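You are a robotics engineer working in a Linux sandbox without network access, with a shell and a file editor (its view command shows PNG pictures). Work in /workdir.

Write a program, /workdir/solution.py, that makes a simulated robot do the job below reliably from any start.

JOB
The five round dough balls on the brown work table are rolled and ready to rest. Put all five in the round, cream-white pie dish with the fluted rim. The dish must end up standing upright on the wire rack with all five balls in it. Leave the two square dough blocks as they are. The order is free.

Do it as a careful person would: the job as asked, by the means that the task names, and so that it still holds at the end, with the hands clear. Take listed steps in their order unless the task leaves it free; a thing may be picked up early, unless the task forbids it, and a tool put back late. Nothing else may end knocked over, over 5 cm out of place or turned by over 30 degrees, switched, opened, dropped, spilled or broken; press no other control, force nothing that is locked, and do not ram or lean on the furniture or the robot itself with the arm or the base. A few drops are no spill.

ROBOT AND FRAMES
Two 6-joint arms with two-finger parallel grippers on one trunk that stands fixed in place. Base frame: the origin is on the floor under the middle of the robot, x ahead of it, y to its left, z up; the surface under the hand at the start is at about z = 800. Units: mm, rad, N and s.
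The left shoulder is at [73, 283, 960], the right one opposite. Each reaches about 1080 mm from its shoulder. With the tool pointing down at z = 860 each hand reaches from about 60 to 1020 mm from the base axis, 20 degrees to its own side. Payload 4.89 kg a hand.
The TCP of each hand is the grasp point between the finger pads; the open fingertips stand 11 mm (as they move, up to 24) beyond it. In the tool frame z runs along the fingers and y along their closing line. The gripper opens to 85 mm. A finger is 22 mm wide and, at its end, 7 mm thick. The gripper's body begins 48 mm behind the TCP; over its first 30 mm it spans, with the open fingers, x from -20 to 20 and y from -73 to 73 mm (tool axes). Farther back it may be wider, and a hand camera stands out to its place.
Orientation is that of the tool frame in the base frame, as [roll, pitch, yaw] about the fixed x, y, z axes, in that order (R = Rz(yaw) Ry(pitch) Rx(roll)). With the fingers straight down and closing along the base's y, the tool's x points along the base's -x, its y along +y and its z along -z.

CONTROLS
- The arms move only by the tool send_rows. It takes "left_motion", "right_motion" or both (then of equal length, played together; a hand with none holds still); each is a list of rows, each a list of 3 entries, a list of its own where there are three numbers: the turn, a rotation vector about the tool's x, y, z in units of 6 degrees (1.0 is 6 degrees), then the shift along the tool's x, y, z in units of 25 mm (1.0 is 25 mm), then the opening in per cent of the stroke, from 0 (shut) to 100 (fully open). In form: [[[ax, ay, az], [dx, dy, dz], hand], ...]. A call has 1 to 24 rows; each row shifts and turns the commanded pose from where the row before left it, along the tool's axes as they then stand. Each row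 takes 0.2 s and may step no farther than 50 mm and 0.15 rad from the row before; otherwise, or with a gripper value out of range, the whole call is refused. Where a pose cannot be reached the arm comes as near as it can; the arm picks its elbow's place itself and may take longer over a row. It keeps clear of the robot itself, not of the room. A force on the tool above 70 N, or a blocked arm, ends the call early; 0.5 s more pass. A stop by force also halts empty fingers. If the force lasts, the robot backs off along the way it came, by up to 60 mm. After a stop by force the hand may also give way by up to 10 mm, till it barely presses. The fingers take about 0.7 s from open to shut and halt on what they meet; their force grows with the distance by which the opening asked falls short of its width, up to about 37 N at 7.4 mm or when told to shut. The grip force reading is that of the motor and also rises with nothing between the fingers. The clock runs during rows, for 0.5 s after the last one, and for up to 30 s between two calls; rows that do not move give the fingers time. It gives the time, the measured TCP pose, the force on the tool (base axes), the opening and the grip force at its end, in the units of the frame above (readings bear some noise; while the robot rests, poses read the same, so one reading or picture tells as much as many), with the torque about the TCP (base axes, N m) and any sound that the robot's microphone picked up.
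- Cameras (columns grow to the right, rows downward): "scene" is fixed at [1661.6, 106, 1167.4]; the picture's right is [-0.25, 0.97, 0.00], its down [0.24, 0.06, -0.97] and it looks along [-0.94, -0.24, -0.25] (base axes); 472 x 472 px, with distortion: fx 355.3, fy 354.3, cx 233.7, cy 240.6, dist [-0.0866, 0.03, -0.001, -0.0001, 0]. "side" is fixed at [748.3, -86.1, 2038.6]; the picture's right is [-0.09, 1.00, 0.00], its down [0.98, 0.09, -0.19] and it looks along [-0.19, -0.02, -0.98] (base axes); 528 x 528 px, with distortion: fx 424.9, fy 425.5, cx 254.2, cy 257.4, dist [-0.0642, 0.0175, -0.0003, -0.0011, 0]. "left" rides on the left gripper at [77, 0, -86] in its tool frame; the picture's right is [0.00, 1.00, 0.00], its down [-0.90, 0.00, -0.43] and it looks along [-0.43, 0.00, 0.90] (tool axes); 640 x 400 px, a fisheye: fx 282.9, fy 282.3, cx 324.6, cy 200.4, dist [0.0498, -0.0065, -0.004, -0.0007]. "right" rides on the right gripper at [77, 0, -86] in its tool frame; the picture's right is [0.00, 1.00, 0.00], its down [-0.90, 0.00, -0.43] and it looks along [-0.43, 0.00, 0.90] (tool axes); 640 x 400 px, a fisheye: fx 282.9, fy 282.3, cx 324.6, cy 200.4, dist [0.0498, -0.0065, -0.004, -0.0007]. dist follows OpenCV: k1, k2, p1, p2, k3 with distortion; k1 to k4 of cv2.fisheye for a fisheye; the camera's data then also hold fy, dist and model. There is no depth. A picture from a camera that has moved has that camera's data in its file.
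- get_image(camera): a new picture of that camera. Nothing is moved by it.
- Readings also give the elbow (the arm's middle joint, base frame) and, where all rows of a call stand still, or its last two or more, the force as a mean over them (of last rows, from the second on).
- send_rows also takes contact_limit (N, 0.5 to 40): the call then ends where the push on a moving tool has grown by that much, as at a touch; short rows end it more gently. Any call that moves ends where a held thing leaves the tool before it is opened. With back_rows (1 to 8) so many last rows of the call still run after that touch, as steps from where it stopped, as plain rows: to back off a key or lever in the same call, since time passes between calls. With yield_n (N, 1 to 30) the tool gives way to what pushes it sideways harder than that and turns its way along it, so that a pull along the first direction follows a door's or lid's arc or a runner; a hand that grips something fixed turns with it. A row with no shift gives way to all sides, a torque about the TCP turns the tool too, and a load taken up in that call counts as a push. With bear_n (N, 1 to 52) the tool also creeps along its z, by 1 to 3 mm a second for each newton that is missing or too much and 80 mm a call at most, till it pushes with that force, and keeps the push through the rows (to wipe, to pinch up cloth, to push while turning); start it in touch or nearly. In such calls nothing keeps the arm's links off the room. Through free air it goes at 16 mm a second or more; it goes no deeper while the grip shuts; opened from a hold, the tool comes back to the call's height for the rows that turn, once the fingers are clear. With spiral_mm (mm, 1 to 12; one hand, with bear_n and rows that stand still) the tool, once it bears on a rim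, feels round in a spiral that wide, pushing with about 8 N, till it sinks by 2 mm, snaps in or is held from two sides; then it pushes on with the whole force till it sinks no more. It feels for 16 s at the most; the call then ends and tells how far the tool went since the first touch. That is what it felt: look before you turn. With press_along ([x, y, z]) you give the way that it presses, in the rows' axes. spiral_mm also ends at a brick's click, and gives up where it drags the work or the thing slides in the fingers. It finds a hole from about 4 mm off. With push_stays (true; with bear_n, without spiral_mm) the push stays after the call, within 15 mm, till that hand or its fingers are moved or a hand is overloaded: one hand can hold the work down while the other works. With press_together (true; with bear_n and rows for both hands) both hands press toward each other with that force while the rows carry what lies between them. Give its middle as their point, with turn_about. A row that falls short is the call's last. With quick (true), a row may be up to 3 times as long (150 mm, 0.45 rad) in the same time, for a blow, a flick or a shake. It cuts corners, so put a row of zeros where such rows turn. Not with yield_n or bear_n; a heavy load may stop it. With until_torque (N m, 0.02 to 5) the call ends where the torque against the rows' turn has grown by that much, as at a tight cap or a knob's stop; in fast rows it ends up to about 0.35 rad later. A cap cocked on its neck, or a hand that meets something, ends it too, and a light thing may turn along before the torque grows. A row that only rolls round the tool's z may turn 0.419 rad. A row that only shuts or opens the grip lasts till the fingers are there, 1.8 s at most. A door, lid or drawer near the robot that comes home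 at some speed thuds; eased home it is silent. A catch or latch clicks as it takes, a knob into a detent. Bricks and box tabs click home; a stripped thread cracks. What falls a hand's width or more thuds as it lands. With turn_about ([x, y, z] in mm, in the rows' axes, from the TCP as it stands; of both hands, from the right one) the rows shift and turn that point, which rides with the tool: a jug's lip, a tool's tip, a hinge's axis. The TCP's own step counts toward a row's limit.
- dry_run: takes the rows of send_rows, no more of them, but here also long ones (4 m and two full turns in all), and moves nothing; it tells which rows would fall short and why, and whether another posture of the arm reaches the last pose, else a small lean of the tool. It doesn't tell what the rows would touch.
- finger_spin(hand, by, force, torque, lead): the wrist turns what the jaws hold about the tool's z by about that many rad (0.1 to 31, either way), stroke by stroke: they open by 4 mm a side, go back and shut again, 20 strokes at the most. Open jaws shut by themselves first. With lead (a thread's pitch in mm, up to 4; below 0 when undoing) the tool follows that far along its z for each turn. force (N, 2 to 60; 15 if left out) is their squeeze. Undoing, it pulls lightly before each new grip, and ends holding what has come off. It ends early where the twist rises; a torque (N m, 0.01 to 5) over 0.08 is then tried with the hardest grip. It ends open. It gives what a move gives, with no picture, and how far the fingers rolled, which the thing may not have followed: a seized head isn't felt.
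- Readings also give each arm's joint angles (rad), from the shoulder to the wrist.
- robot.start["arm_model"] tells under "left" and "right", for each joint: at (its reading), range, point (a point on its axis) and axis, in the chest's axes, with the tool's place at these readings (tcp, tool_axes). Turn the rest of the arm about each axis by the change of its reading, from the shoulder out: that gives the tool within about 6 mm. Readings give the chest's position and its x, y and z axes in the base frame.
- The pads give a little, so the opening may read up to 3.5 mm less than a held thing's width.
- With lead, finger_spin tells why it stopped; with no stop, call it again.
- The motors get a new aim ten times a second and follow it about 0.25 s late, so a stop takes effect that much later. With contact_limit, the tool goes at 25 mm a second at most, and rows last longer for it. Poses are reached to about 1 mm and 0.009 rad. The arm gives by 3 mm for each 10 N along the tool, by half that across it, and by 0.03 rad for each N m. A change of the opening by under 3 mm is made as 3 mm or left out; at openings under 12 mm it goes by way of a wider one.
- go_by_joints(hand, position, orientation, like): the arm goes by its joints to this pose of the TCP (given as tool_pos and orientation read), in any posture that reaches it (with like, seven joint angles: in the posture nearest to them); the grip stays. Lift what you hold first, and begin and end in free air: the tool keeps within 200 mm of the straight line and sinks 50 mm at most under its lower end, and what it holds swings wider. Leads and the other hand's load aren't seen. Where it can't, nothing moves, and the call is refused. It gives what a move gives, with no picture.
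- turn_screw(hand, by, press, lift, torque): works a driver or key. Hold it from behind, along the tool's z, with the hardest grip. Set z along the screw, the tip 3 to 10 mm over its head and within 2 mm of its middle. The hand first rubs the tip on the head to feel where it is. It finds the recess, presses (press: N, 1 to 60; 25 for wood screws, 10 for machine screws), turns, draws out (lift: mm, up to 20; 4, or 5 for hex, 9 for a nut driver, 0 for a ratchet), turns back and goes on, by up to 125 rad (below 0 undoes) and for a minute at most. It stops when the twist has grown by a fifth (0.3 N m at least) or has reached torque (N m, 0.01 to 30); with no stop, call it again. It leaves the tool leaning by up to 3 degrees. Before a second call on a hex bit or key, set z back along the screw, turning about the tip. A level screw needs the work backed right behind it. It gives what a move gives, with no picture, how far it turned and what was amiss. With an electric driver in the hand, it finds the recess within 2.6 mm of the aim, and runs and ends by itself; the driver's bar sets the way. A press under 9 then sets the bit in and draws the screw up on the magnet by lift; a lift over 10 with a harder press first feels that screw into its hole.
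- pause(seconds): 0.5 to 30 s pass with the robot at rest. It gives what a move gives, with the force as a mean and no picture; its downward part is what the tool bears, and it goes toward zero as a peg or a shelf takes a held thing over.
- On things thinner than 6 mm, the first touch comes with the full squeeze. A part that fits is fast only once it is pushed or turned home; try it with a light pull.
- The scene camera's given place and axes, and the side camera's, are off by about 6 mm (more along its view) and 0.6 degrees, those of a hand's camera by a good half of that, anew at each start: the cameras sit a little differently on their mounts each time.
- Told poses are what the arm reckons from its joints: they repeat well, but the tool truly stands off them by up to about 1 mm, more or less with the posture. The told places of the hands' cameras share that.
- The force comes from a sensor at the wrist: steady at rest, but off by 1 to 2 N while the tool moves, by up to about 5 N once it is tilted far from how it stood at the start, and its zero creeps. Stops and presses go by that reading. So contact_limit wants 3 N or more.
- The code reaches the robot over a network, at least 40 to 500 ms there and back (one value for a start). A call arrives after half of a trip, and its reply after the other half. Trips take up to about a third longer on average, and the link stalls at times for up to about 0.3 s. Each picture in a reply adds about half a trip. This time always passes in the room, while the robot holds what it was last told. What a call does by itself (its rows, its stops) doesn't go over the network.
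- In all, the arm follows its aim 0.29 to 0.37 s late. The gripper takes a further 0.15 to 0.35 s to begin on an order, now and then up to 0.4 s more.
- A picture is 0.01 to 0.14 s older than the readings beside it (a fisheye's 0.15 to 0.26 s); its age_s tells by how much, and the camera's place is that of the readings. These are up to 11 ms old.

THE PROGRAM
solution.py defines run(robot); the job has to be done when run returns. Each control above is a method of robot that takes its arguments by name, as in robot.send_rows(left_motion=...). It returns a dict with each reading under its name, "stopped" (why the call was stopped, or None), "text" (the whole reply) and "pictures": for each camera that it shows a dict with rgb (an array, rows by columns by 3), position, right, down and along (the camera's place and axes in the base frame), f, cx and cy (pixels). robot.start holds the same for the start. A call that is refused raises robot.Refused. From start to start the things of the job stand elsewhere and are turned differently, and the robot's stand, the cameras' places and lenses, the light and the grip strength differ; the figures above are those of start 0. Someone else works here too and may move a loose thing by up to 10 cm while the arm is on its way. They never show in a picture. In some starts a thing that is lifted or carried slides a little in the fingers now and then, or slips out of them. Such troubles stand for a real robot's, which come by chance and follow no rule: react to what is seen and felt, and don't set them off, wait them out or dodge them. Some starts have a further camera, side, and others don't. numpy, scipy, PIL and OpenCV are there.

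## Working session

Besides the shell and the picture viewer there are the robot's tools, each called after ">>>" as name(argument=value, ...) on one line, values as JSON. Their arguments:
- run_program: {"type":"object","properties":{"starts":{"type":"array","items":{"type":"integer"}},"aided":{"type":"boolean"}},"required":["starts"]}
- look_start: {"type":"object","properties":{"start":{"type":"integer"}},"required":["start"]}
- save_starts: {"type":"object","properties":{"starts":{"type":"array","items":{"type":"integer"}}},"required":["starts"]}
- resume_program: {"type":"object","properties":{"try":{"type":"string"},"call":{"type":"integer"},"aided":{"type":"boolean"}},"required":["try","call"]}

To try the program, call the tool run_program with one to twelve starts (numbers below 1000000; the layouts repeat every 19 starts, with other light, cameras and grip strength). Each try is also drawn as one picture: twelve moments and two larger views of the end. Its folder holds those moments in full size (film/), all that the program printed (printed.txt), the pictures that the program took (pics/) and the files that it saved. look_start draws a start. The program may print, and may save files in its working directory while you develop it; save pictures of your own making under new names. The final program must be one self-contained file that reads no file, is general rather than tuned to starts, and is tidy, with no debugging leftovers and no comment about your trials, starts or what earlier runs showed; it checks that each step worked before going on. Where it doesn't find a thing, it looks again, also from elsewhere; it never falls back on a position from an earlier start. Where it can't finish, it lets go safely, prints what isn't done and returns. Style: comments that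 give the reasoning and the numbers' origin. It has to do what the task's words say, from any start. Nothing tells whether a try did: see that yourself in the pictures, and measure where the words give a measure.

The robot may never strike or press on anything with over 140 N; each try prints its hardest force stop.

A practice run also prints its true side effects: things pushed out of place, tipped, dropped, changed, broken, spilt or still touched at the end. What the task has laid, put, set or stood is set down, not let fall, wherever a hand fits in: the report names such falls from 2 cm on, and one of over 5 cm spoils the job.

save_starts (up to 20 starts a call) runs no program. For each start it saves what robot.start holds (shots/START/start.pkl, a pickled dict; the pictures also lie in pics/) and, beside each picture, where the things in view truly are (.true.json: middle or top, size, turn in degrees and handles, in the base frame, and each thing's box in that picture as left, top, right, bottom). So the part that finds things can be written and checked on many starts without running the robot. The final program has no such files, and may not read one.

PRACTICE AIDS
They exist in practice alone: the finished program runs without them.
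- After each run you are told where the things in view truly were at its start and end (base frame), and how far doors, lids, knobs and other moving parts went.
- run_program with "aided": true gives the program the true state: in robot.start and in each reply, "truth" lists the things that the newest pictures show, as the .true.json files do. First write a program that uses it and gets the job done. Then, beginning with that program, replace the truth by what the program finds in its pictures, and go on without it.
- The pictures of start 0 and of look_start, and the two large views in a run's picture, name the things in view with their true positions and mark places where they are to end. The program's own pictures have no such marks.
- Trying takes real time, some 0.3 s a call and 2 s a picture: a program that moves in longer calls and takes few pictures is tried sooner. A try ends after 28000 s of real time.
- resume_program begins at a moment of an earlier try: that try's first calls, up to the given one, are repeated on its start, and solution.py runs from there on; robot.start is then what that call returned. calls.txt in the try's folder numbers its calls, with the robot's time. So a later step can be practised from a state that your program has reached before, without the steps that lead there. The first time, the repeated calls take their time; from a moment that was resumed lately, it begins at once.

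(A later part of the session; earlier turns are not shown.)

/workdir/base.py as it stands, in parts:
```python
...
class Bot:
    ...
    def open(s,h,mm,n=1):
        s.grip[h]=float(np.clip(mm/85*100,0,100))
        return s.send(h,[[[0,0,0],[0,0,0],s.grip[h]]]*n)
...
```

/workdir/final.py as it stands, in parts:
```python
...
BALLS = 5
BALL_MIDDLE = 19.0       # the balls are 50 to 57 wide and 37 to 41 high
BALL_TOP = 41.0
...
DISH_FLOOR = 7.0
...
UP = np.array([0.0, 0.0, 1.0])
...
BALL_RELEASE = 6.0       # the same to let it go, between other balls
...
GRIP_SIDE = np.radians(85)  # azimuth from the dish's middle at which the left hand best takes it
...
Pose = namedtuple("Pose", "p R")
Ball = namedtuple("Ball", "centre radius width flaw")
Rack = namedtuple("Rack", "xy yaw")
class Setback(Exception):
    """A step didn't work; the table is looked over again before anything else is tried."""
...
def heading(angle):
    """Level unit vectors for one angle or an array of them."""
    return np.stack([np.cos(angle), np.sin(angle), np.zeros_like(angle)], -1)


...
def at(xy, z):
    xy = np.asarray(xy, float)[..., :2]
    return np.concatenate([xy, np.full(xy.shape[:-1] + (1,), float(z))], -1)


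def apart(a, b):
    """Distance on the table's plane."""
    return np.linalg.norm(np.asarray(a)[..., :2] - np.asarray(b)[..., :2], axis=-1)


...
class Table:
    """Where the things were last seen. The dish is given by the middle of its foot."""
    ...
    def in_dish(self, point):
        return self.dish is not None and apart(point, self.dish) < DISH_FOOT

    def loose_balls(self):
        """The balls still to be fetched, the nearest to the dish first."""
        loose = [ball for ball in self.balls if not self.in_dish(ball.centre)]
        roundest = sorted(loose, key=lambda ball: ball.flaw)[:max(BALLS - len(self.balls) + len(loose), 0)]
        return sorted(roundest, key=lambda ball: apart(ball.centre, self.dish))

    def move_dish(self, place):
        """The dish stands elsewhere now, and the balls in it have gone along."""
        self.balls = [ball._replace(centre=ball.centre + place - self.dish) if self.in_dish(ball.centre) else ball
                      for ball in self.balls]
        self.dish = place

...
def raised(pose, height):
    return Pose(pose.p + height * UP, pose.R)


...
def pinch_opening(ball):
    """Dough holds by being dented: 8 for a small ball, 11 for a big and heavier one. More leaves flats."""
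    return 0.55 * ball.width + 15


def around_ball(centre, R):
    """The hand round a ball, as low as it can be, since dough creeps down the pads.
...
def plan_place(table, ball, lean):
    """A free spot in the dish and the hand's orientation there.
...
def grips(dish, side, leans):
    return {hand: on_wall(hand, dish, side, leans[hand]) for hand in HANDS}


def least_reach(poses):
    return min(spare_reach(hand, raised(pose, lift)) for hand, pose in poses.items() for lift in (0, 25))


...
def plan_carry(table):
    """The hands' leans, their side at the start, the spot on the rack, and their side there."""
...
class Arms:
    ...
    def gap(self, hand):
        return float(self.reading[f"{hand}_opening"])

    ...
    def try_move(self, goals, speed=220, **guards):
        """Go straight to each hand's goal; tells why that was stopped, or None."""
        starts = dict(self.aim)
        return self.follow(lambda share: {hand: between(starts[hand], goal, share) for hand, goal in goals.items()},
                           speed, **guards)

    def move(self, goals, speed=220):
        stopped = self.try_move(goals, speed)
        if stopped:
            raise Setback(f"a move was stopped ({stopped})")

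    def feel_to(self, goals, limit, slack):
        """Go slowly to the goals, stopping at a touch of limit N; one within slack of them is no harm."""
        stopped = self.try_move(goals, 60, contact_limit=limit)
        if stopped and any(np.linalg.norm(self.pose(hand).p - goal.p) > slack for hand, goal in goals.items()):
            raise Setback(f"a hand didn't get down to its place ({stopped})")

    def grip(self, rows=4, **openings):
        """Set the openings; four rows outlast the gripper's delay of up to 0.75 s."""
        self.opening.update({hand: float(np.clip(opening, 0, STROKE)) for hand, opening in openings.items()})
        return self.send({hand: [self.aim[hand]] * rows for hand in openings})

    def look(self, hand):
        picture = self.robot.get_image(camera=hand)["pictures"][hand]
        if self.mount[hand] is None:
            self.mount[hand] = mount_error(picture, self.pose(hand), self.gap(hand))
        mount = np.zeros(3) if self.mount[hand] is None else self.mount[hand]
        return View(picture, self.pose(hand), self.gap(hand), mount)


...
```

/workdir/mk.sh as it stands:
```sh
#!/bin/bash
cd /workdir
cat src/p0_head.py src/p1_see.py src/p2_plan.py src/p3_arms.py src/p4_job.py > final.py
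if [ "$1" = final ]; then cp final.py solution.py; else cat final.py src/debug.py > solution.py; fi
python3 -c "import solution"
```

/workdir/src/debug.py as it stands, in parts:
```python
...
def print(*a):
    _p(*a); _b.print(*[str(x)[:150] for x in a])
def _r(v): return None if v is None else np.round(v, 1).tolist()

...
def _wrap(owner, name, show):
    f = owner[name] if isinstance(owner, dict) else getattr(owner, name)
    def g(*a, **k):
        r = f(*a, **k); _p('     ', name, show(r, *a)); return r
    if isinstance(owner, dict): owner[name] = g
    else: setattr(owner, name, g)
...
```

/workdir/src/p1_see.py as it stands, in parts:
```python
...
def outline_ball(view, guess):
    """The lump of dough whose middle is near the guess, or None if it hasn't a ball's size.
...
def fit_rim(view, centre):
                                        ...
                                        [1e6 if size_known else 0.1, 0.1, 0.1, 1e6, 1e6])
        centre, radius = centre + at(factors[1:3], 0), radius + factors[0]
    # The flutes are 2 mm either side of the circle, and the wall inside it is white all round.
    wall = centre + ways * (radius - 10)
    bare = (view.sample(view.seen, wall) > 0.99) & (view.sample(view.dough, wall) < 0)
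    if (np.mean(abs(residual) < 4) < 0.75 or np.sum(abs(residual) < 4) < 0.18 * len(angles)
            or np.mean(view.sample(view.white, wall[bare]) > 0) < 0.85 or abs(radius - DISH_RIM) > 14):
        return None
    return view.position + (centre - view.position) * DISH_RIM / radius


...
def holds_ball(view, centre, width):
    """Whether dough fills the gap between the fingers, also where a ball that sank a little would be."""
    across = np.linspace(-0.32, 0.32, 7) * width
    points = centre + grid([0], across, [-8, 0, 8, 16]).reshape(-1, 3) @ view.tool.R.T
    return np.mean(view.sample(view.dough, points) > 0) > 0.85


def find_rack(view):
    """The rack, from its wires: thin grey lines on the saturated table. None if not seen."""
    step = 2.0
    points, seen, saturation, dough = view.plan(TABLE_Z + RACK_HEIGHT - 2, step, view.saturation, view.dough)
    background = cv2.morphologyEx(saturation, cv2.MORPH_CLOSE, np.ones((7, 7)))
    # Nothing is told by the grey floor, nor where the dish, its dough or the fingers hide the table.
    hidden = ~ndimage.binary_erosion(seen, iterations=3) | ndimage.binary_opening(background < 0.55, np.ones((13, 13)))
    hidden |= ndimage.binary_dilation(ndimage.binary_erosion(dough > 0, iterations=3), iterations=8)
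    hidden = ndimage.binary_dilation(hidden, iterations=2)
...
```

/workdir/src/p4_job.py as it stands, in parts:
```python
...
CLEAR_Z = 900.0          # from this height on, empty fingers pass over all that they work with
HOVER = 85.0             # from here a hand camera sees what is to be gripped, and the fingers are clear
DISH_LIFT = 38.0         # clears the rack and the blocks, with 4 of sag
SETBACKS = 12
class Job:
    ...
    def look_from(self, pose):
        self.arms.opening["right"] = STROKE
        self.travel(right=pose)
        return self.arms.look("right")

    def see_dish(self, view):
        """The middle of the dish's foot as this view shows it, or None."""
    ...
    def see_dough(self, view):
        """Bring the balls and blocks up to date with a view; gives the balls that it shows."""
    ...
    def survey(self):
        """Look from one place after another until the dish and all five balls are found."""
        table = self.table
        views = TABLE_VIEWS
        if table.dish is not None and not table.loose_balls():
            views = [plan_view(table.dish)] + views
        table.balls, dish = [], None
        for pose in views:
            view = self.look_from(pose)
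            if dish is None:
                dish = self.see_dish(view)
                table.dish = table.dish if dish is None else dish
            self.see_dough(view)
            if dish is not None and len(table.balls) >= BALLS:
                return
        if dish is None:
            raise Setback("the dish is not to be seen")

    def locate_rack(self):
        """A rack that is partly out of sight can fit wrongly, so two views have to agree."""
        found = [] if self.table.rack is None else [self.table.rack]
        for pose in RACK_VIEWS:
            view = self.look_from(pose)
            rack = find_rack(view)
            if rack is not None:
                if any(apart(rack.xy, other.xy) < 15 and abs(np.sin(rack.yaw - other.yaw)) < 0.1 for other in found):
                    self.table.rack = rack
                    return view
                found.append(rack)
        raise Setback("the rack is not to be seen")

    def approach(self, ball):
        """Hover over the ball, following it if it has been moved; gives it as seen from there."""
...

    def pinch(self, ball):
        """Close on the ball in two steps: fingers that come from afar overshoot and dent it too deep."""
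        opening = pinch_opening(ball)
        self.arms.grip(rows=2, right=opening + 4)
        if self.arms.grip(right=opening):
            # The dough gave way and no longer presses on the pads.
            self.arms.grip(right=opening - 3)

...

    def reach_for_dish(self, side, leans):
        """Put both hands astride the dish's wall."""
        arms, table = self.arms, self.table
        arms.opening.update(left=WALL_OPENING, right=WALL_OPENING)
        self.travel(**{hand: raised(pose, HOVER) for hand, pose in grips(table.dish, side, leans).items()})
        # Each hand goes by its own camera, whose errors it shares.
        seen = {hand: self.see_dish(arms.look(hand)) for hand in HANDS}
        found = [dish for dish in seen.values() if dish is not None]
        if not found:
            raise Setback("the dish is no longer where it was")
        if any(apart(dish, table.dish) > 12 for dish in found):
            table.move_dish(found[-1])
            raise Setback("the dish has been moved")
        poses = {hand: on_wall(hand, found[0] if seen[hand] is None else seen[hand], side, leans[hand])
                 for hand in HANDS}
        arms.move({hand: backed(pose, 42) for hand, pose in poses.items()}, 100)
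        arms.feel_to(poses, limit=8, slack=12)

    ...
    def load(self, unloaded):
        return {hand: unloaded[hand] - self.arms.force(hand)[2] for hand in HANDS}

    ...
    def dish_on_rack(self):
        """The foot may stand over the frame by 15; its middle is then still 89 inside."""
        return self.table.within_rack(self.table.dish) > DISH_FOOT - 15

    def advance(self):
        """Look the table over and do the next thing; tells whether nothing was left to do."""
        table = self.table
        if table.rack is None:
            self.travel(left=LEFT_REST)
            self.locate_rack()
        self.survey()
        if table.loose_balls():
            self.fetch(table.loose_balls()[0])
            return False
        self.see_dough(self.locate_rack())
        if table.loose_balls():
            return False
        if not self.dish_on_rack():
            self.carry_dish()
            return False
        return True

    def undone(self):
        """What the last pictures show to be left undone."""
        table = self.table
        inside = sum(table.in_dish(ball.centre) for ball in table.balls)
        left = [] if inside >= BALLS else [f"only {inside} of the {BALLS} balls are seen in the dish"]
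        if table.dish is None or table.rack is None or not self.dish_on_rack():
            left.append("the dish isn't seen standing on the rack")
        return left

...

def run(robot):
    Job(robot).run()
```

```bash
cd /workdir && python3 - <<'E'
p='src/p1_see.py'; s=open(p).read()
s=s.replace('''def find_rack(view):''','''def sunk_by(view, centre):
    """How far along the fingers a gripped ball has slid from where its centre was."""
    ball = outline_ball(view, centre)
    if ball is None:
        return np.inf
    eye, seen = (np.array([view.position, ball.centre]) - centre) @ view.tool.R
    return eye[2] + (seen[2] - eye[2]) * eye[0] / (eye[0] - seen[0])


def find_rack(view):''')
open(p,'w').write(s)

p='src/p4_job.py'; s=open(p).read()
a=s.index("    def pinch(self, ball):"); b=s.index("    def reach_for_dish")
s=s[:a]+'''    def pick_up(self, ball, pose):
        """Close on the ball and try the grip with a lift from which it can't fall far."""
        arms = self.arms
        arms.feel_to({"right": pose}, limit=5, slack=4)
        close = outline_ball(arms.look("right"), ball.centre)
        if close is None or np.linalg.norm(close.centre - ball.centre) > 7:
            raise Setback("the ball isn't between the fingers")
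        opening = pinch_opening(ball)
        arms.grip(rows=2, right=opening + 4)
        if arms.grip(right=opening):
            # The dough gave way and no longer presses on the pads.
            arms.grip(right=opening - 4)
        arms.try_move({"right": raised(pose, TRIAL_LIFT)}, 80)
        # A sound grip lets the ball sink by up to 5.
        if sunk_by(arms.look("right"), close.centre + TRIAL_LIFT * UP) > 7.5:
            arms.try_move({"right": pose}, 60, contact_limit=5)
            raise Setback("the ball didn't come up with the hand")

    def put_in_dish(self, ball, pose, lean):
        """Carry the ball that was gripped in that pose to a free spot in the dish, or else back."""
        arms, table = self.arms, self.table
        hold = pose.R.T @ (ball.centre - pose.p)
        # Just high enough to pass over the rim and other balls after sinking 8 in the fingers.
        height = pose.p[2] + table.dish[2] + DISH_FLOOR + BALL_TOP + 10 + BALL_MIDDLE - ball.centre[2]

        def aloft(goal):
            return {"right": Pose(at(goal.p, height), goal.R)}

        def in_hand(view):
            return holds_ball(view, view.tool.p + view.tool.R @ hold, arms.gap("right"))

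        try:
            arms.move(aloft(pose), 110)
            for _ in range(4):
                spot, R = plan_place(table, ball, lean)
                arms.move(aloft(around_ball(spot, R)), 170)
                view = arms.look("right")
                if not in_hand(view):
                    raise Setback("the ball has slipped out of the hand")
                dish = self.see_dish(view)
                if dish is None:
                    raise Setback("the dish is no longer under the ball")
                shift = dish - table.dish
                table.move_dish(dish)
                if np.linalg.norm(shift) < 10:
                    arms.feel_to({"right": around_ball(spot + shift, R)}, limit=5, slack=8)
                    table.balls = [other._replace(centre=spot + shift) if other is ball else other
                                   for other in table.balls]
                    return
            raise Setback("the dish doesn't stay in one place")
        except Setback:
            if in_hand(arms.look("right")):
                arms.try_move(aloft(arms.aim["right"]), 110)
                arms.try_move(aloft(pose), 170)
                arms.try_move({"right": pose}, 60, contact_limit=5)
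            raise

    def fetch(self, ball):
        """Take one ball from the table and set it down in the dish."""
        arms = self.arms
        ball, lean, pose = self.approach(ball)
        try:
            self.pick_up(ball, pose)
            self.put_in_dish(ball, pose, lean)
        finally:
            # Out between the neighbours before the fingers open any wider.
            arms.grip(right=max(ball.width + BALL_RELEASE, arms.gap("right")))
            arms.try_move({"right": Pose(at(arms.aim["right"].p, CLEAR_Z), arms.aim["right"].R)}, 120)

'''+s[b:]
s=s.replace("DISH_LIFT = 38.0 ","TRIAL_LIFT = 16.0\nDISH_LIFT = 38.0 ")
s=s.replace('''            view = self.look_from(pose)
            rack = find_rack(view)
''','''            rack = find_rack(self.look_from(pose))
''').replace("                    return view\n                found.append","                    return\n                found.append")
s=s.replace('''        self.see_dough(self.locate_rack())
        if table.loose_balls():
            return False
''','''        rack = table.rack
        self.locate_rack()
        if apart(rack.xy, table.rack.xy) > 15:
            # The heights at which the dish and the balls were reckoned may be wrong now.
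            return False
''')
a=s.index("    def undone(self):"); b=s.index("def run(robot):")
s=s[:a]+'''    def report(self, finished):
        """Print what the last pictures show to be left undone."""
        table = self.table
        inside = sum(table.in_dish(ball.centre) for ball in table.balls)
        undone = [] if inside >= BALLS else [f"only {inside} of the {BALLS} balls are seen in the dish"]
        if not (finished and self.dish_on_rack()):
            undone.append("the dish isn't seen standing on the rack")
        print(f"Not done: {'; '.join(undone)}." if undone else "Done: the dish stands on the rack with all five balls.")

    def run(self):
        finished, setbacks = False, 0
        # A step for each ball, one for the dish and one to check, and as many again for repeats.
        for _ in range(2 * (BALLS + 2) + SETBACKS):
            try:
                finished = self.advance()
            except Setback as setback:
                print(f"Setback: {setback}.")
                setbacks += 1
            if finished or setbacks == SETBACKS:
                break
        low = {hand: raised(pose, 1000 - pose.p[2]) for hand, pose in self.arms.aim.items() if pose.p[2] < 1000}
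        if low:
            self.arms.try_move(low, 120)
        self.report(finished)


'''+s[b:]
open(p,'w').write(s)
p='src/debug.py'; s=open(p).read()
s=s.replace("\n\ndef run(robot):","_wrap(globals(), 'sunk_by', lambda r, *a: _r(r))\n\n\ndef run(robot):")
open(p,'w').write(s)
E
./mk.sh; python3 - <<'E'
import time,numpy as np
from final import *
t=Table(); t.dish=np.array([400,0,800.]); t.rack=Rack(np.array([850,-300.]),.3); t.blocks=[np.array([470,-270,819.])]*2
t.balls=[Ball(np.array([400+64*np.cos(a),64*np.sin(a),826]),27,54,.5) for a in (0.7,2.3,3.9)]+[Ball(np.array([400,0,826.]),27,54,.5),Ball(np.array([600,0,819.]),27,54,.5)]
for lean in (0,.5):
    t0=time.time(); print(plan_place(t,t.balls[-1],lean)[0],time.time()-t0)
t.balls=t.balls[-1:]; t0=time.time(); print(plan_place(t,t.balls[-1],0)[0],time.time()-t0)
E
```

```text
[441.13840702 -49.02684436 826.        ] 0.010679006576538086
[441.13840702 -49.02684436 826.        ] 0.028072834014892578
[400.   0. 826.] 0.038597822189331055
```

>>> run_program(starts=[100,101,102,103,104,105,106,107,108,109,110,111])

```text
start 100: the program ran to its end; ended at 240 s after 114 calls; force stops 0; side effects: none; picture: runs/012_start100/film.png
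truly, at the start (base frame, mm): dough ball middle [603.0, -45.0, 820.0]; pie dish top [395.0, -60.0, 807.0], turned -171.0 degrees; dough ball middle [597.0, 33.0, 820.0]; dough ball middle [616.0, 165.0, 818.0]; dough ball middle [577.0, 279.0, 819.0]; dough ball middle [413.0, 254.0, 819.0]; pie dish middle [395.0, -60.0, 822.0], turned -171.0 degrees; rack top [879.0, -266.0, 818.0], turned -141.0 degrees; clear bottle middle [710.0, 570.0, 1164.0], turned -90.0 degrees; dough block middle [472.0, -269.0, 811.0]; lid middle [710.0, 570.0, 1263.0], turned -90.0 degrees; baking powder bottle middle [835.0, 575.0, 1169.0], turned 0.0 degrees; dough block middle [418.0, -272.0, 811.0]; cooling rack middle [879.0, -266.0, 809.0], turned -141.0 degrees; lid middle [835.0, 575.0, 1273.0], turned 0.0 degrees; blue bottle middle [950.0, 580.0, 1174.0], turned -90.0 degrees
truly, at the end (base frame, mm): dough ball middle [879.0, -268.0, 845.0]; pie dish top [878.0, -269.0, 825.0], turned -156.0 degrees; dough ball middle [841.0, -322.0, 845.0]; dough ball middle [914.0, -215.0, 843.0]; dough ball middle [932.0, -307.0, 844.0]; dough ball middle [829.0, -234.0, 844.0]; pie dish middle [878.0, -269.0, 840.0], turned -156.0 degrees; rack top [879.0, -266.0, 818.0], turned -141.0 degrees
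Done: the dish stands on the rack with all five balls.

start 101: the program ran to its end; ended at 212 s after 114 calls; force stops 0; side effects: none; picture: runs/012_start101/film.png
truly, at the start (base frame, mm): dough ball middle [653.0, -95.0, 820.0]; pie dish top [449.0, -64.0, 807.0], turned -82.0 degrees; dough ball middle [647.0, -17.0, 820.0]; dough ball middle [666.0, 115.0, 818.0]; dough ball middle [627.0, 229.0, 819.0]; dough ball middle [463.0, 204.0, 819.0]; pie dish middle [449.0, -64.0, 822.0], turned -82.0 degrees; rack top [904.0, -389.0, 818.0], turned -8.0 degrees; dough block middle [522.0, -319.0, 811.0]; dough block middle [468.0, -322.0, 811.0]; clear bottle middle [760.0, 520.0, 1164.0], turned -90.0 degrees; lid middle [760.0, 520.0, 1263.0], turned -90.0 degrees
truly, at the end (base frame, mm): dough ball middle [816.0, -435.0, 845.0]; pie dish top [844.0, -379.0, 825.0], turned -58.0 degrees; dough ball middle [844.0, -379.0, 845.0]; dough ball middle [790.0, -349.0, 843.0]; dough ball middle [905.0, -407.0, 844.0]; dough ball middle [875.0, -319.0, 844.0]; pie dish middle [844.0, -379.0, 840.0], turned -58.0 degrees; rack top [904.0, -389.0, 818.0], turned -8.0 degrees; pale folded dough middle [464.0, 685.0, 1089.0]; dough block middle [522.0, -319.0, 811.0]
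Done: the dish stands on the rack with all five balls.

start 102: the program ran to its end; ended at 212 s after 114 calls; force stops 0; side effects: none; picture: runs/012_start102/film.png
truly, at the start (base frame, mm): dough ball middle [653.0, 5.0, 820.0]; pie dish top [441.0, 20.0, 807.0], turned -94.0 degrees; dough ball middle [647.0, 83.0, 820.0]; dough ball middle [666.0, 215.0, 818.0]; dough ball middle [627.0, 329.0, 819.0]; dough ball middle [463.0, 304.0, 819.0]; pie dish middle [441.0, 20.0, 822.0], turned -94.0 degrees; rack top [898.0, -228.0, 818.0], turned 22.0 degrees; clear bottle middle [760.0, 620.0, 1164.0], turned -90.0 degrees; dough block middle [522.0, -219.0, 811.0]; dough block middle [468.0, -222.0, 811.0]; lid middle [760.0, 620.0, 1263.0], turned -90.0 degrees; baking powder bottle middle [885.0, 625.0, 1169.0], turned 0.0 degrees; cooling rack middle [898.0, -228.0, 809.0], turned 22.0 degrees; glossy yellow dough middle [609.0, 785.0, 1088.0]; steel dough pan middle [540.0, 785.0, 1085.0], turned -88.0 degrees
truly, at the end (base frame, mm): dough ball middle [895.0, -226.0, 845.0]; pie dish top [895.0, -228.0, 825.0], turned -80.0 degrees; dough ball middle [857.0, -279.0, 845.0]; dough ball middle [841.0, -189.0, 843.0]; dough ball middle [944.0, -264.0, 844.0]; dough ball middle [934.0, -174.0, 844.0]; pie dish middle [895.0, -228.0, 840.0], turned -80.0 degrees; rack top [898.0, -228.0, 818.0], turned 22.0 degrees; dough block middle [522.0, -219.0, 811.0]
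Done: the dish stands on the rack with all five balls.

start 103: the program ran to its end; ended at 212 s after 113 calls; force stops 0; side effects: none; picture: runs/012_start103/film.png
truly, at the start (base frame, mm): dough ball middle [653.0, -45.0, 820.0]; pie dish top [450.0, -84.0, 807.0], turned -90.0 degrees; dough ball middle [647.0, 33.0, 820.0]; dough ball middle [666.0, 165.0, 818.0]; dough ball middle [627.0, 279.0, 819.0]; dough ball middle [463.0, 254.0, 819.0]; pie dish middle [450.0, -84.0, 822.0], turned -90.0 degrees; rack top [898.0, -279.0, 818.0], turned 170.0 degrees; dough block middle [522.0, -269.0, 811.0]; dough block middle [468.0, -272.0, 811.0]; clear bottle middle [760.0, 570.0, 1164.0], turned -90.0 degrees; lid middle [760.0, 570.0, 1263.0], turned -90.0 degrees; baking powder bottle middle [885.0, 575.0, 1169.0], turned 0.0 degrees; glossy yellow dough middle [609.0, 735.0, 1088.0]; steel dough pan middle [540.0, 735.0, 1085.0], turned -88.0 degrees; lid middle [885.0, 575.0, 1273.0], turned 0.0 degrees
truly, at the end (base frame, mm): dough ball middle [896.0, -281.0, 845.0]; pie dish top [894.0, -281.0, 825.0], turned -75.0 degrees; dough ball middle [858.0, -333.0, 845.0]; dough ball middle [933.0, -228.0, 842.0]; dough ball middle [951.0, -321.0, 843.0]; dough ball middle [844.0, -245.0, 844.0]; pie dish middle [894.0, -281.0, 840.0], turned -75.0 degrees; rack top [898.0, -279.0, 818.0], turned 170.0 degrees; dough block middle [522.0, -269.0, 811.0]
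Done: the dish stands on the rack with all five balls.

start 104: the program ran to its end; ended at 268 s after 115 calls; force stops 0; side effects: none; picture: runs/012_start104/film.png
truly, at the start (base frame, mm): dough ball middle [603.0, -45.0, 820.0]; pie dish top [386.0, -14.0, 807.0], turned 81.0 degrees; dough ball middle [597.0, 33.0, 820.0]; dough ball middle [616.0, 165.0, 818.0]; dough ball middle [577.0, 279.0, 819.0]; dough ball middle [413.0, 254.0, 819.0]; pie dish middle [386.0, -14.0, 822.0], turned 81.0 degrees; rack top [856.0, -328.0, 818.0], turned 150.0 degrees; clear bottle middle [710.0, 570.0, 1164.0], turned -90.0 degrees; dough block middle [472.0, -269.0, 811.0]; baking powder bottle middle [835.0, 575.0, 1169.0], turned 0.0 degrees; dough block middle [418.0, -272.0, 811.0]; glossy yellow dough middle [558.0, 735.0, 1088.0]; steel dough pan middle [490.0, 735.0, 1085.0], turned -88.0 degrees; pale folded dough middle [414.0, 735.0, 1089.0]; cooling rack middle [856.0, -328.0, 809.0], turned 150.0 degrees
truly, at the end (base frame, mm): dough ball middle [828.0, -382.0, 845.0]; pie dish top [855.0, -327.0, 825.0], turned 104.0 degrees; dough ball middle [858.0, -325.0, 845.0]; dough ball middle [796.0, -296.0, 843.0]; dough ball middle [911.0, -355.0, 844.0]; dough ball middle [886.0, -268.0, 844.0]; pie dish middle [855.0, -327.0, 840.0], turned 104.0 degrees; rack top [856.0, -328.0, 818.0], turned 150.0 degrees
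Done: the dish stands on the rack with all five balls.

start 105: the program ran to its end; ended at 227 s after 125 calls; force stops 0; side effects: none; picture: runs/012_start105/film.png
truly, at the start (base frame, mm): dough ball middle [653.0, -45.0, 820.0]; pie dish top [417.0, -71.0, 807.0], turned 108.0 degrees; dough ball middle [647.0, 33.0, 820.0]; dough ball middle [666.0, 165.0, 818.0]; dough ball middle [627.0, 279.0, 819.0]; dough ball middle [463.0, 254.0, 819.0]; pie dish middle [417.0, -71.0, 822.0], turned 108.0 degrees; rack top [947.0, -277.0, 818.0], turned 3.0 degrees; clear bottle middle [760.0, 570.0, 1164.0], turned -90.0 degrees; dough block middle [522.0, -269.0, 811.0]; dough block middle [468.0, -272.0, 811.0]; baking powder bottle middle [885.0, 575.0, 1169.0], turned 0.0 degrees; glossy yellow dough middle [609.0, 735.0, 1088.0]; steel dough pan middle [540.0, 735.0, 1085.0], turned -88.0 degrees
truly, at the end (base frame, mm): dough ball middle [926.0, -281.0, 845.0]; pie dish top [925.0, -282.0, 825.0], turned 119.0 degrees; dough ball middle [886.0, -331.0, 845.0]; dough ball middle [873.0, -240.0, 842.0]; dough ball middle [973.0, -320.0, 844.0]; dough ball middle [968.0, -230.0, 844.0]; pie dish middle [925.0, -282.0, 840.0], turned 119.0 degrees; rack top [947.0, -277.0, 818.0], turned 3.0 degrees; dough block middle [522.0, -269.0, 811.0]
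Setback: the ball didn't come up with the hand.
Done: the dish stands on the rack with all five balls.

start 106: the program ran to its end; ended at 236 s after 125 calls; force stops 0; side effects: none; picture: runs/012_start106/film.png
truly, at the start (base frame, mm): dough ball middle [603.0, -45.0, 820.0]; pie dish top [387.0, -54.0, 807.0], turned -34.0 degrees; dough ball middle [597.0, 33.0, 820.0]; dough ball middle [616.0, 165.0, 818.0]; dough ball middle [577.0, 279.0, 819.0]; dough ball middle [413.0, 254.0, 819.0]; pie dish middle [387.0, -54.0, 822.0], turned -34.0 degrees; rack top [856.0, -282.0, 818.0], turned 122.0 degrees; dough block middle [472.0, -269.0, 811.0]; dough block middle [418.0, -272.0, 811.0]; clear bottle middle [710.0, 570.0, 1164.0], turned -90.0 degrees; cooling rack middle [856.0, -282.0, 809.0], turned 122.0 degrees
truly, at the end (base frame, mm): dough ball middle [857.0, -287.0, 845.0]; pie dish top [857.0, -290.0, 825.0], turned -20.0 degrees; dough ball middle [820.0, -342.0, 845.0]; dough ball middle [801.0, -250.0, 843.0]; dough ball middle [906.0, -329.0, 844.0]; dough ball middle [894.0, -237.0, 844.0]; pie dish middle [857.0, -290.0, 840.0], turned -20.0 degrees; rack top [856.0, -282.0, 818.0], turned 122.0 degrees
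Setback: the ball didn't come up with the hand.
Done: the dish stands on the rack with all five balls.

start 107: the program ran to its end; ended at 268 s after 127 calls; force stops 0; side effects: none; picture: runs/012_start107/film.png
truly, at the start (base frame, mm): dough ball middle [653.0, -45.0, 820.0]; pie dish top [474.0, -55.0, 807.0], turned 5.0 degrees; dough ball middle [647.0, 33.0, 820.0]; dough ball middle [666.0, 165.0, 818.0]; dough ball middle [627.0, 279.0, 819.0]; dough ball middle [463.0, 254.0, 819.0]; pie dish middle [474.0, -55.0, 822.0], turned 5.0 degrees; rack top [912.0, -285.0, 818.0], turned -8.0 degrees; dough block middle [522.0, -269.0, 811.0]; dough block middle [468.0, -272.0, 811.0]; clear bottle middle [760.0, 570.0, 1164.0], turned -90.0 degrees; cooling rack middle [912.0, -285.0, 809.0], turned -8.0 degrees; lid middle [760.0, 570.0, 1263.0], turned -90.0 degrees
truly, at the end (base frame, mm): dough ball middle [908.0, -281.0, 845.0]; pie dish top [908.0, -283.0, 825.0], turned 19.0 degrees; dough ball middle [871.0, -333.0, 846.0]; dough ball middle [946.0, -229.0, 843.0]; dough ball middle [956.0, -318.0, 844.0]; dough ball middle [858.0, -245.0, 844.0]; pie dish middle [908.0, -283.0, 840.0], turned 19.0 degrees; rack top [912.0, -285.0, 818.0], turned -8.0 degrees; dough block middle [522.0, -269.0, 811.0]
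Setback: the ball didn't come up with the hand.
Done: the dish stands on the rack with all five balls.

start 108: the program ran to its end; ended at 233 s after 113 calls; force stops 0; side effects: none; picture: runs/012_start108/film.png
truly, at the start (base frame, mm): dough ball middle [653.0, -45.0, 820.0]; pie dish top [412.0, -104.0, 807.0], turned -88.0 degrees; dough ball middle [647.0, 33.0, 820.0]; dough ball middle [666.0, 165.0, 818.0]; dough ball middle [627.0, 279.0, 819.0]; dough ball middle [463.0, 254.0, 819.0]; pie dish middle [412.0, -104.0, 822.0], turned -88.0 degrees; rack top [914.0, -289.0, 818.0], turned 109.0 degrees; dough block middle [522.0, -269.0, 811.0]; dough block middle [468.0, -272.0, 811.0]; cooling rack middle [914.0, -289.0, 809.0], turned 109.0 degrees; steel dough pan middle [540.0, 735.0, 1085.0], turned -88.0 degrees
truly, at the end (base frame, mm): dough ball middle [912.0, -287.0, 845.0]; pie dish top [911.0, -288.0, 825.0], turned -84.0 degrees; dough ball middle [865.0, -332.0, 845.0]; dough ball middle [867.0, -241.0, 843.0]; dough ball middle [963.0, -335.0, 844.0]; dough ball middle [960.0, -241.0, 844.0]; pie dish middle [911.0, -288.0, 840.0], turned -84.0 degrees; rack top [914.0, -289.0, 818.0], turned 109.0 degrees; dough block middle [522.0, -269.0, 811.0]
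Done: the dish stands on the rack with all five balls.

start 109: the program ran to its end; ended at 210 s after 114 calls; force stops 0; side effects: none; picture: runs/012_start109/film.png
truly, at the start (base frame, mm): dough ball middle [603.0, -45.0, 820.0]; pie dish top [420.0, -82.0, 807.0], turned 87.0 degrees; dough ball middle [597.0, 33.0, 820.0]; dough ball middle [616.0, 165.0, 818.0]; dough ball middle [577.0, 279.0, 819.0]; dough ball middle [413.0, 254.0, 819.0]; pie dish middle [420.0, -82.0, 822.0], turned 87.0 degrees; rack top [874.0, -324.0, 818.0], turned 89.0 degrees; dough block middle [472.0, -269.0, 811.0]; clear bottle middle [710.0, 570.0, 1164.0], turned -90.0 degrees; dough block middle [418.0, -272.0, 811.0]; baking powder bottle middle [835.0, 575.0, 1169.0], turned 0.0 degrees
truly, at the end (base frame, mm): dough ball middle [871.0, -324.0, 845.0]; pie dish top [871.0, -326.0, 825.0], turned 107.0 degrees; dough ball middle [839.0, -380.0, 845.0]; dough ball middle [902.0, -268.0, 843.0]; dough ball middle [929.0, -357.0, 844.0]; dough ball middle [815.0, -295.0, 844.0]; pie dish middle [871.0, -326.0, 840.0], turned 107.0 degrees; rack top [874.0, -324.0, 818.0], turned 89.0 degrees
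Done: the dish stands on the rack with all five balls.

start 110: the program ran to its end; ended at 249 s after 124 calls; force stops 0; side effects: none; picture: runs/012_start110/film.png
truly, at the start (base frame, mm): dough ball middle [653.0, -95.0, 820.0]; pie dish top [412.0, -60.0, 807.0], turned -90.0 degrees; dough ball middle [647.0, -17.0, 820.0]; dough ball middle [666.0, 115.0, 818.0]; dough ball middle [627.0, 229.0, 819.0]; dough ball middle [463.0, 204.0, 819.0]; pie dish middle [412.0, -60.0, 822.0], turned -90.0 degrees; rack top [768.0, -380.0, 818.0], turned 6.0 degrees; dough block middle [522.0, -319.0, 811.0]; dough block middle [468.0, -322.0, 811.0]; clear bottle middle [760.0, 520.0, 1164.0], turned -90.0 degrees; cooling rack middle [768.0, -380.0, 809.0], turned 6.0 degrees; baking powder bottle middle [885.0, 525.0, 1169.0], turned 0.0 degrees; glossy yellow dough middle [609.0, 685.0, 1088.0]; steel dough pan middle [540.0, 685.0, 1085.0], turned -88.0 degrees
truly, at the end (base frame, mm): dough ball middle [725.0, -422.0, 845.0]; pie dish top [768.0, -376.0, 825.0], turned -83.0 degrees; dough ball middle [768.0, -376.0, 845.0]; dough ball middle [723.0, -334.0, 843.0]; dough ball middle [817.0, -421.0, 844.0]; dough ball middle [812.0, -330.0, 844.0]; pie dish middle [768.0, -376.0, 840.0], turned -83.0 degrees; rack top [768.0, -380.0, 818.0], turned 6.0 degrees; dough block middle [522.0, -319.0, 811.0]
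Setback: the ball didn't come up with the hand.
Done: the dish stands on the rack with all five balls.

start 111: the program ran to its end; ended at 226 s after 114 calls; force stops 0; side effects: none; picture: runs/012_start111/film.png
truly, at the start (base frame, mm): dough ball middle [603.0, -95.0, 820.0]; pie dish top [350.0, -140.0, 807.0], turned -172.0 degrees; dough ball middle [597.0, -17.0, 820.0]; dough ball middle [616.0, 115.0, 818.0]; dough ball middle [577.0, 229.0, 819.0]; dough ball middle [413.0, 204.0, 819.0]; pie dish middle [350.0, -140.0, 822.0], turned -172.0 degrees; rack top [714.0, -291.0, 818.0], turned -177.0 degrees; dough block middle [472.0, -319.0, 811.0]; dough block middle [418.0, -322.0, 811.0]; cooling rack middle [714.0, -291.0, 809.0], turned -177.0 degrees; clear bottle middle [710.0, 520.0, 1164.0], turned -90.0 degrees; lid middle [710.0, 520.0, 1263.0], turned -90.0 degrees
truly, at the end (base frame, mm): dough ball middle [715.0, -289.0, 845.0]; pie dish top [714.0, -290.0, 825.0], turned 178.0 degrees; dough ball middle [661.0, -321.0, 845.0]; dough ball middle [683.0, -236.0, 843.0]; dough ball middle [748.0, -345.0, 844.0]; dough ball middle [771.0, -257.0, 844.0]; pie dish middle [714.0, -290.0, 840.0], turned 178.0 degrees; rack top [714.0, -291.0, 818.0], turned -177.0 degrees; pale folded dough middle [414.0, 685.0, 1089.0]; cooling rack middle [714.0, -291.0, 809.0], turned -177.0 degrees; lid middle [710.0, 520.0, 1263.0], turned -90.0 degrees; clear bottle middle [710.0, 520.0, 1164.0], turned -90.0 degrees; steel dough pan middle [490.0, 685.0, 1085.0], turned -88.0 degrees
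Done: the dish stands on the rack with all five balls.
```

```bash
cd /workdir && for s in 105 106 107 110; do echo == $s; grep -B11 -A0 "didn't come up" runs/012_start$s/log.txt | grep -v pic | cut -c1-170;  done; echo; grep  STOP runs/012*/log.txt | cut -c1-220; grep -h sunk_by runs/012*/log.txt | awk '{printf "%s ",$2}'
```

```text
== 105
      see_dough ([(666, 164, 0.3), (628, 277, 0.3)], 'known', 5, 'blocks', [[504, -268], [468, -271], [209, -513]])
   [58] t=102.7 R n11 p(665.3 164.8 824.7) F(0.4 -0.1 0.4) T(0.03 0.07 0.00) o66.0/65.6 g0.0 
   [60] t=104.3 R n2 p(665.4 164.8 824.8) F(0.5 -0.1 0.2) T(0.03 0.07 0.00) o47.3/46.9 g0.3 
   [61] t=106.8 R n4 p(665.4 164.8 824.9) F(0.2 0.0 0.1) T(0.03 0.04 -0.01) o42.9/42.9 g0.1 
   [62] t=107.8 R n2 p(665.4 163.6 840.5) F(-0.1 0.3 -1.0) T(-0.02 0.00 -0.02) o42.9/42.9 g0.1 
      sunk_by inf
   [64] t=109.2 R n2 p(666.8 164.6 825.8) F(0.4 -0.2 1.2) T(-0.08 -0.01 -0.02) o43.2/42.9 g0.1 
   [65] t=111.5 R n4 p(666.8 164.7 825.8) F(-0.2 0.4 0.2) T(-0.05 0.00 -0.01) o57.2/56.7 g0.1 
   [66] t=113.2 R n5 p(666.4 164.7 899.8) F(0.2 0.3 -0.3) T(-0.04 0.02 -0.04) o57.2/56.7 g0.0 
Setback: the ball didn't come up with the hand.
== 106
   [10] t=20.2 R n11 p(602.8 -45.4 824.9) F(0.4 -0.6 -0.1) T(0.09 0.06 0.00) o71.9/71.7 g0.1 
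   [12] t=22.8 R n2 p(602.8 -45.4 825.1) F(0.4 -0.4 0.2) T(0.06 0.05 0.00) o49.9/49.8 g0.2 
   [13] t=24.6 R n4 p(602.8 -45.4 824.6) F(0.5 0.1 -0.1) T(-0.01 0.08 0.01) o46.5/45.8 g0.1 STOP stopped in row 4 (right hand): the held thing left the tool; the commande
   [14] t=26.5 R n4 p(602.8 -45.4 824.7) F(0.4 -0.1 0.3) T(0.02 0.06 0.01) o42.5/41.8 g0.2 
   [15] t=27.6 R n2 p(602.9 -45.4 840.5) F(0.3 0.0 -0.8) T(0.00 0.05 0.00) o42.5/41.8 g0.0 
      sunk_by 15.0
   [17] t=29.1 R n2 p(602.2 -46.0 825.9) F(0.7 -0.3 0.8) T(-0.06 -0.04 0.02) o42.5/41.8 g0.6 
   [18] t=31.2 R n4 p(602.3 -46.0 825.9) F(0.3 -0.1 -0.1) T(0.01 0.05 0.00) o62.3/62.0 g0.1 
   [19] t=33.0 R n5 p(602.3 -45.9 899.3) F(0.1 0.3 -0.2) T(-0.05 0.03 0.00) o62.3/62.0 g0.1 
Setback: the ball didn't come up with the hand.
== 107
   [74] t=157.5 R n11 p(624.6 275.2 826.4) F(-0.4 -0.1 0.1) T(0.03 -0.05 0.01) o65.1/65.4 g0.0 
   [76] t=159.8 R n2 p(624.5 275.2 826.5) F(0.0 0.0 0.3) T(-0.02 -0.01 0.01) o47.7/47.4 g0.6 
   [77] t=161.5 R n4 p(624.4 275.2 826.0) F(0.0 0.1 0.4) T(-0.02 0.00 0.02) o43.7/43.4 g0.1 STOP stopped in row 4 (right hand): the held thing left the tool; the commande
   [78] t=163.4 R n4 p(624.5 275.2 826.2) F(0.1 0.1 0.5) T(-0.02 0.01 0.02) o39.7/39.4 g0.2 
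   [79] t=164.8 R n2 p(623.9 275.1 842.1) F(-0.2 0.2 -1.3) T(-0.03 -0.04 -0.01) o39.7/39.4 g0.0 
      sunk_by 8.9
   [81] t=166.8 R n2 p(624.2 275.2 827.6) F(0.3 0.1 1.0) T(-0.07 -0.01 0.02) o39.7/39.4 g0.8 
   [82] t=169.0 R n4 p(624.1 275.3 827.4) F(-0.1 0.4 -0.1) T(-0.06 -0.02 0.01) o57.7/57.6 g0.1 
   [83] t=170.9 R n5 p(624.2 275.6 899.0) F(0.1 0.3 -0.4) T(-0.02 0.01 -0.02) o57.7/57.6 g0.0 
Setback: the ball didn't come up with the hand.
== 110
      see_dough ([(651, -97, 0.3), (625, 220, 0.9)], 'known', 5, 'blocks', [[473, -321], [516, -320]])
   [26] t=54.0 R n11 p(651.6 -97.1 824.3) F(-0.3 0.0 0.7) T(-0.01 -0.03 0.00) o70.3/69.7 g0.0 
   [28] t=56.4 R n2 p(651.6 -97.0 824.7) F(-0.1 -0.1 0.6) T(0.00 -0.01 -0.01) o49.7/49.9 g0.2 STOP stopped in row 2 (right hand): the held thing left the tool; the comman
   [29] t=58.1 R n4 p(651.6 -97.0 824.8) F(-0.3 -0.2 0.2) T(0.03 -0.04 -0.01) o46.1/45.9 g0.3 
   [30] t=59.3 R n2 p(651.4 -97.1 840.5) F(-0.5 -0.1 -1.0) T(0.01 -0.08 0.00) o45.6/45.9 g0.4 
      sunk_by 10.8
   [32] t=61.3 R n2 p(651.2 -96.6 825.6) F(0.3 -0.7 1.6) T(-0.01 -0.01 0.00) o46.1/45.9 g0.6 
   [33] t=63.3 R n4 p(651.1 -96.5 825.4) F(-0.3 0.3 0.9) T(-0.04 -0.04 0.00) o61.9/62.2 g0.0 
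   [34] t=65.2 R n5 p(650.7 -96.7 900.0) F(-0.6 -0.1 0.6) T(0.01 -0.09 -0.01) o61.9/62.2 g0.1 
Setback: the ball didn't come up with the hand.

runs/012_start104/log.txt:   [61] t=137.5 R n4 p(616.1 163.6 824.4) F(1.0 -0.2 -1.1) T(0.04 0.14 0.00) o42.5/42.6 g0.0 STOP stopped in row 4 (right hand): the held thing left the tool; the commanded pose is now the measu
runs/012_start106/log.txt:   [13] t=24.6 R n4 p(602.8 -45.4 824.6) F(0.5 0.1 -0.1) T(-0.01 0.08 0.01) o46.5/45.8 g0.1 STOP stopped in row 4 (right hand): the held thing left the tool; the commanded pose is now the measur
runs/012_start107/log.txt:   [77] t=161.5 R n4 p(624.4 275.2 826.0) F(0.0 0.1 0.4) T(-0.02 0.00 0.02) o43.7/43.4 g0.1 STOP stopped in row 4 (right hand): the held thing left the tool; the commanded pose is now the measur
runs/012_start110/log.txt:   [28] t=56.4 R n2 p(651.6 -97.0 824.7) F(-0.1 -0.1 0.6) T(0.00 -0.01 -0.01) o49.7/49.9 g0.2 STOP stopped in row 2 (right hand): the held thing left the tool; the commanded pose is now the meas
2.2 3.7 2.4 3.1 2.9 5.4 3.7 2.6 4.0 2.0 3.1 5.1 1.5 2.6 2.1 3.1 2.2 3.3 2.6 3.5 6.2 1.0 3.7 1.4 3.0 0.9 4.3 3.0 inf 1.4 1.7 15.0 1.9 3.7 3.1 3.2 2.9 3.1 3.5 3.0 3.0 8.9 3.3 3.9 3.6 2.2 3.0 4.8 3.1 2.0 2.0 2.9 0.4 3.6 10.8 2.6 2.7 2.2 2.6 3.5 3.1 0.9 1.8 2.2 
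```

View /workdir/runs/012_start107/film.png

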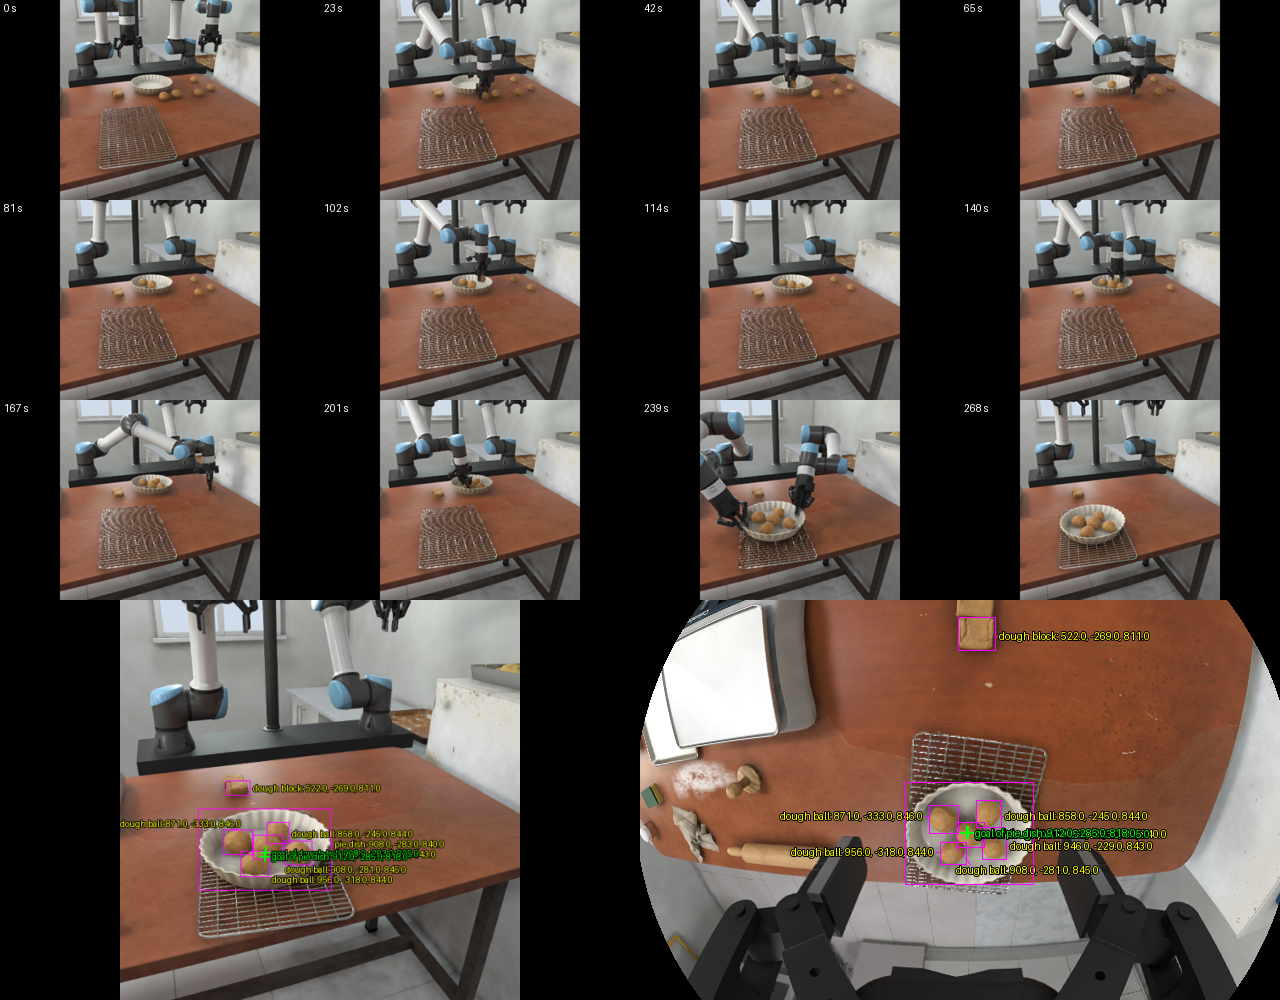

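```bash
cd /workdir && python3 - <<'E'
p='src/p4_job.py'; s=open(p).read()
s=s.replace('''        opening = pinch_opening(ball)
        arms.grip(rows=2, right=opening + 4)
        if arms.grip(right=opening):
            # The dough gave way and no longer presses on the pads.
            arms.grip(right=opening - 4)
''','''        arms.grip(rows=2, right=pinch_opening(ball) + 4)
        arms.grip(right=pinch_opening(ball))
''')
open(p,'w').write(s)
E
./mk.sh; cat > treach.py <<'E'
from final import *
import json,glob
from multiprocessing import Pool
def lay(s):
    T=[t for g in sorted(glob.glob(f'shots/{s}/pics/*.true.json')) for t in json.load(open(g))['things']]
    r=[t for t in T if t['name']=='rack'][0]; d=[t for t in T if t['name']=='pie dish' and 'centre' in t][0]
    t=Table(); t.rack=Rack(np.array(r['top'][:2]),np.radians(r['yaw'])); t.dish=at(d['centre'],800)
    t.blocks=[np.array(b) for b in {tuple(x['centre']) for x in T if x['name']=='dough block'}]
    t.balls=[Ball(t.dish+26*UP+64*heading(GRIP_SIDE+np.pi/4+k*np.pi/2),28,54,.5) for k in range(4)]
    return t
def one(a):
    s,what,ang=a; t=lay(s); d=100*heading(np.radians(ang))
    if what=='rack': t.rack=t.rack._replace(xy=t.rack.xy+d[:2])
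    elif what=='dish': t.move_dish(t.dish+d)
    l,side,spot,last=plan_carry(t)
    return s,what,ang,round(least_reach(grips(t.dish,side,l))),round(least_reach(grips(spot,last,l))),np.round(t.rack.xy if what=='rack' else t.dish[:2]).tolist()
if __name__=='__main__':
    X=Pool(2).map(one,[(s,w,a) for s in range(19) for w in('rack','dish') for a in range(0,360,60)])
    print(len(X)); [print(x) for x in X if min(x[3:5])<10]
E
time python3 treach.py
```

```text
228
(4, 'rack', 0, 26, -37, [970.0, -443.0])
(4, 'rack', 240, 26, 8, [820.0, -530.0])
(4, 'rack', 300, 26, -60, [920.0, -530.0])
(6, 'rack', 0, 30, -14, [1004.0, -389.0])
(6, 'rack', 300, 30, -40, [954.0, -476.0])
(10, 'rack', 300, 26, 0, [997.0, -364.0])
real	0m48.566s
user	1m34.912s
sys	0m0.063s
```

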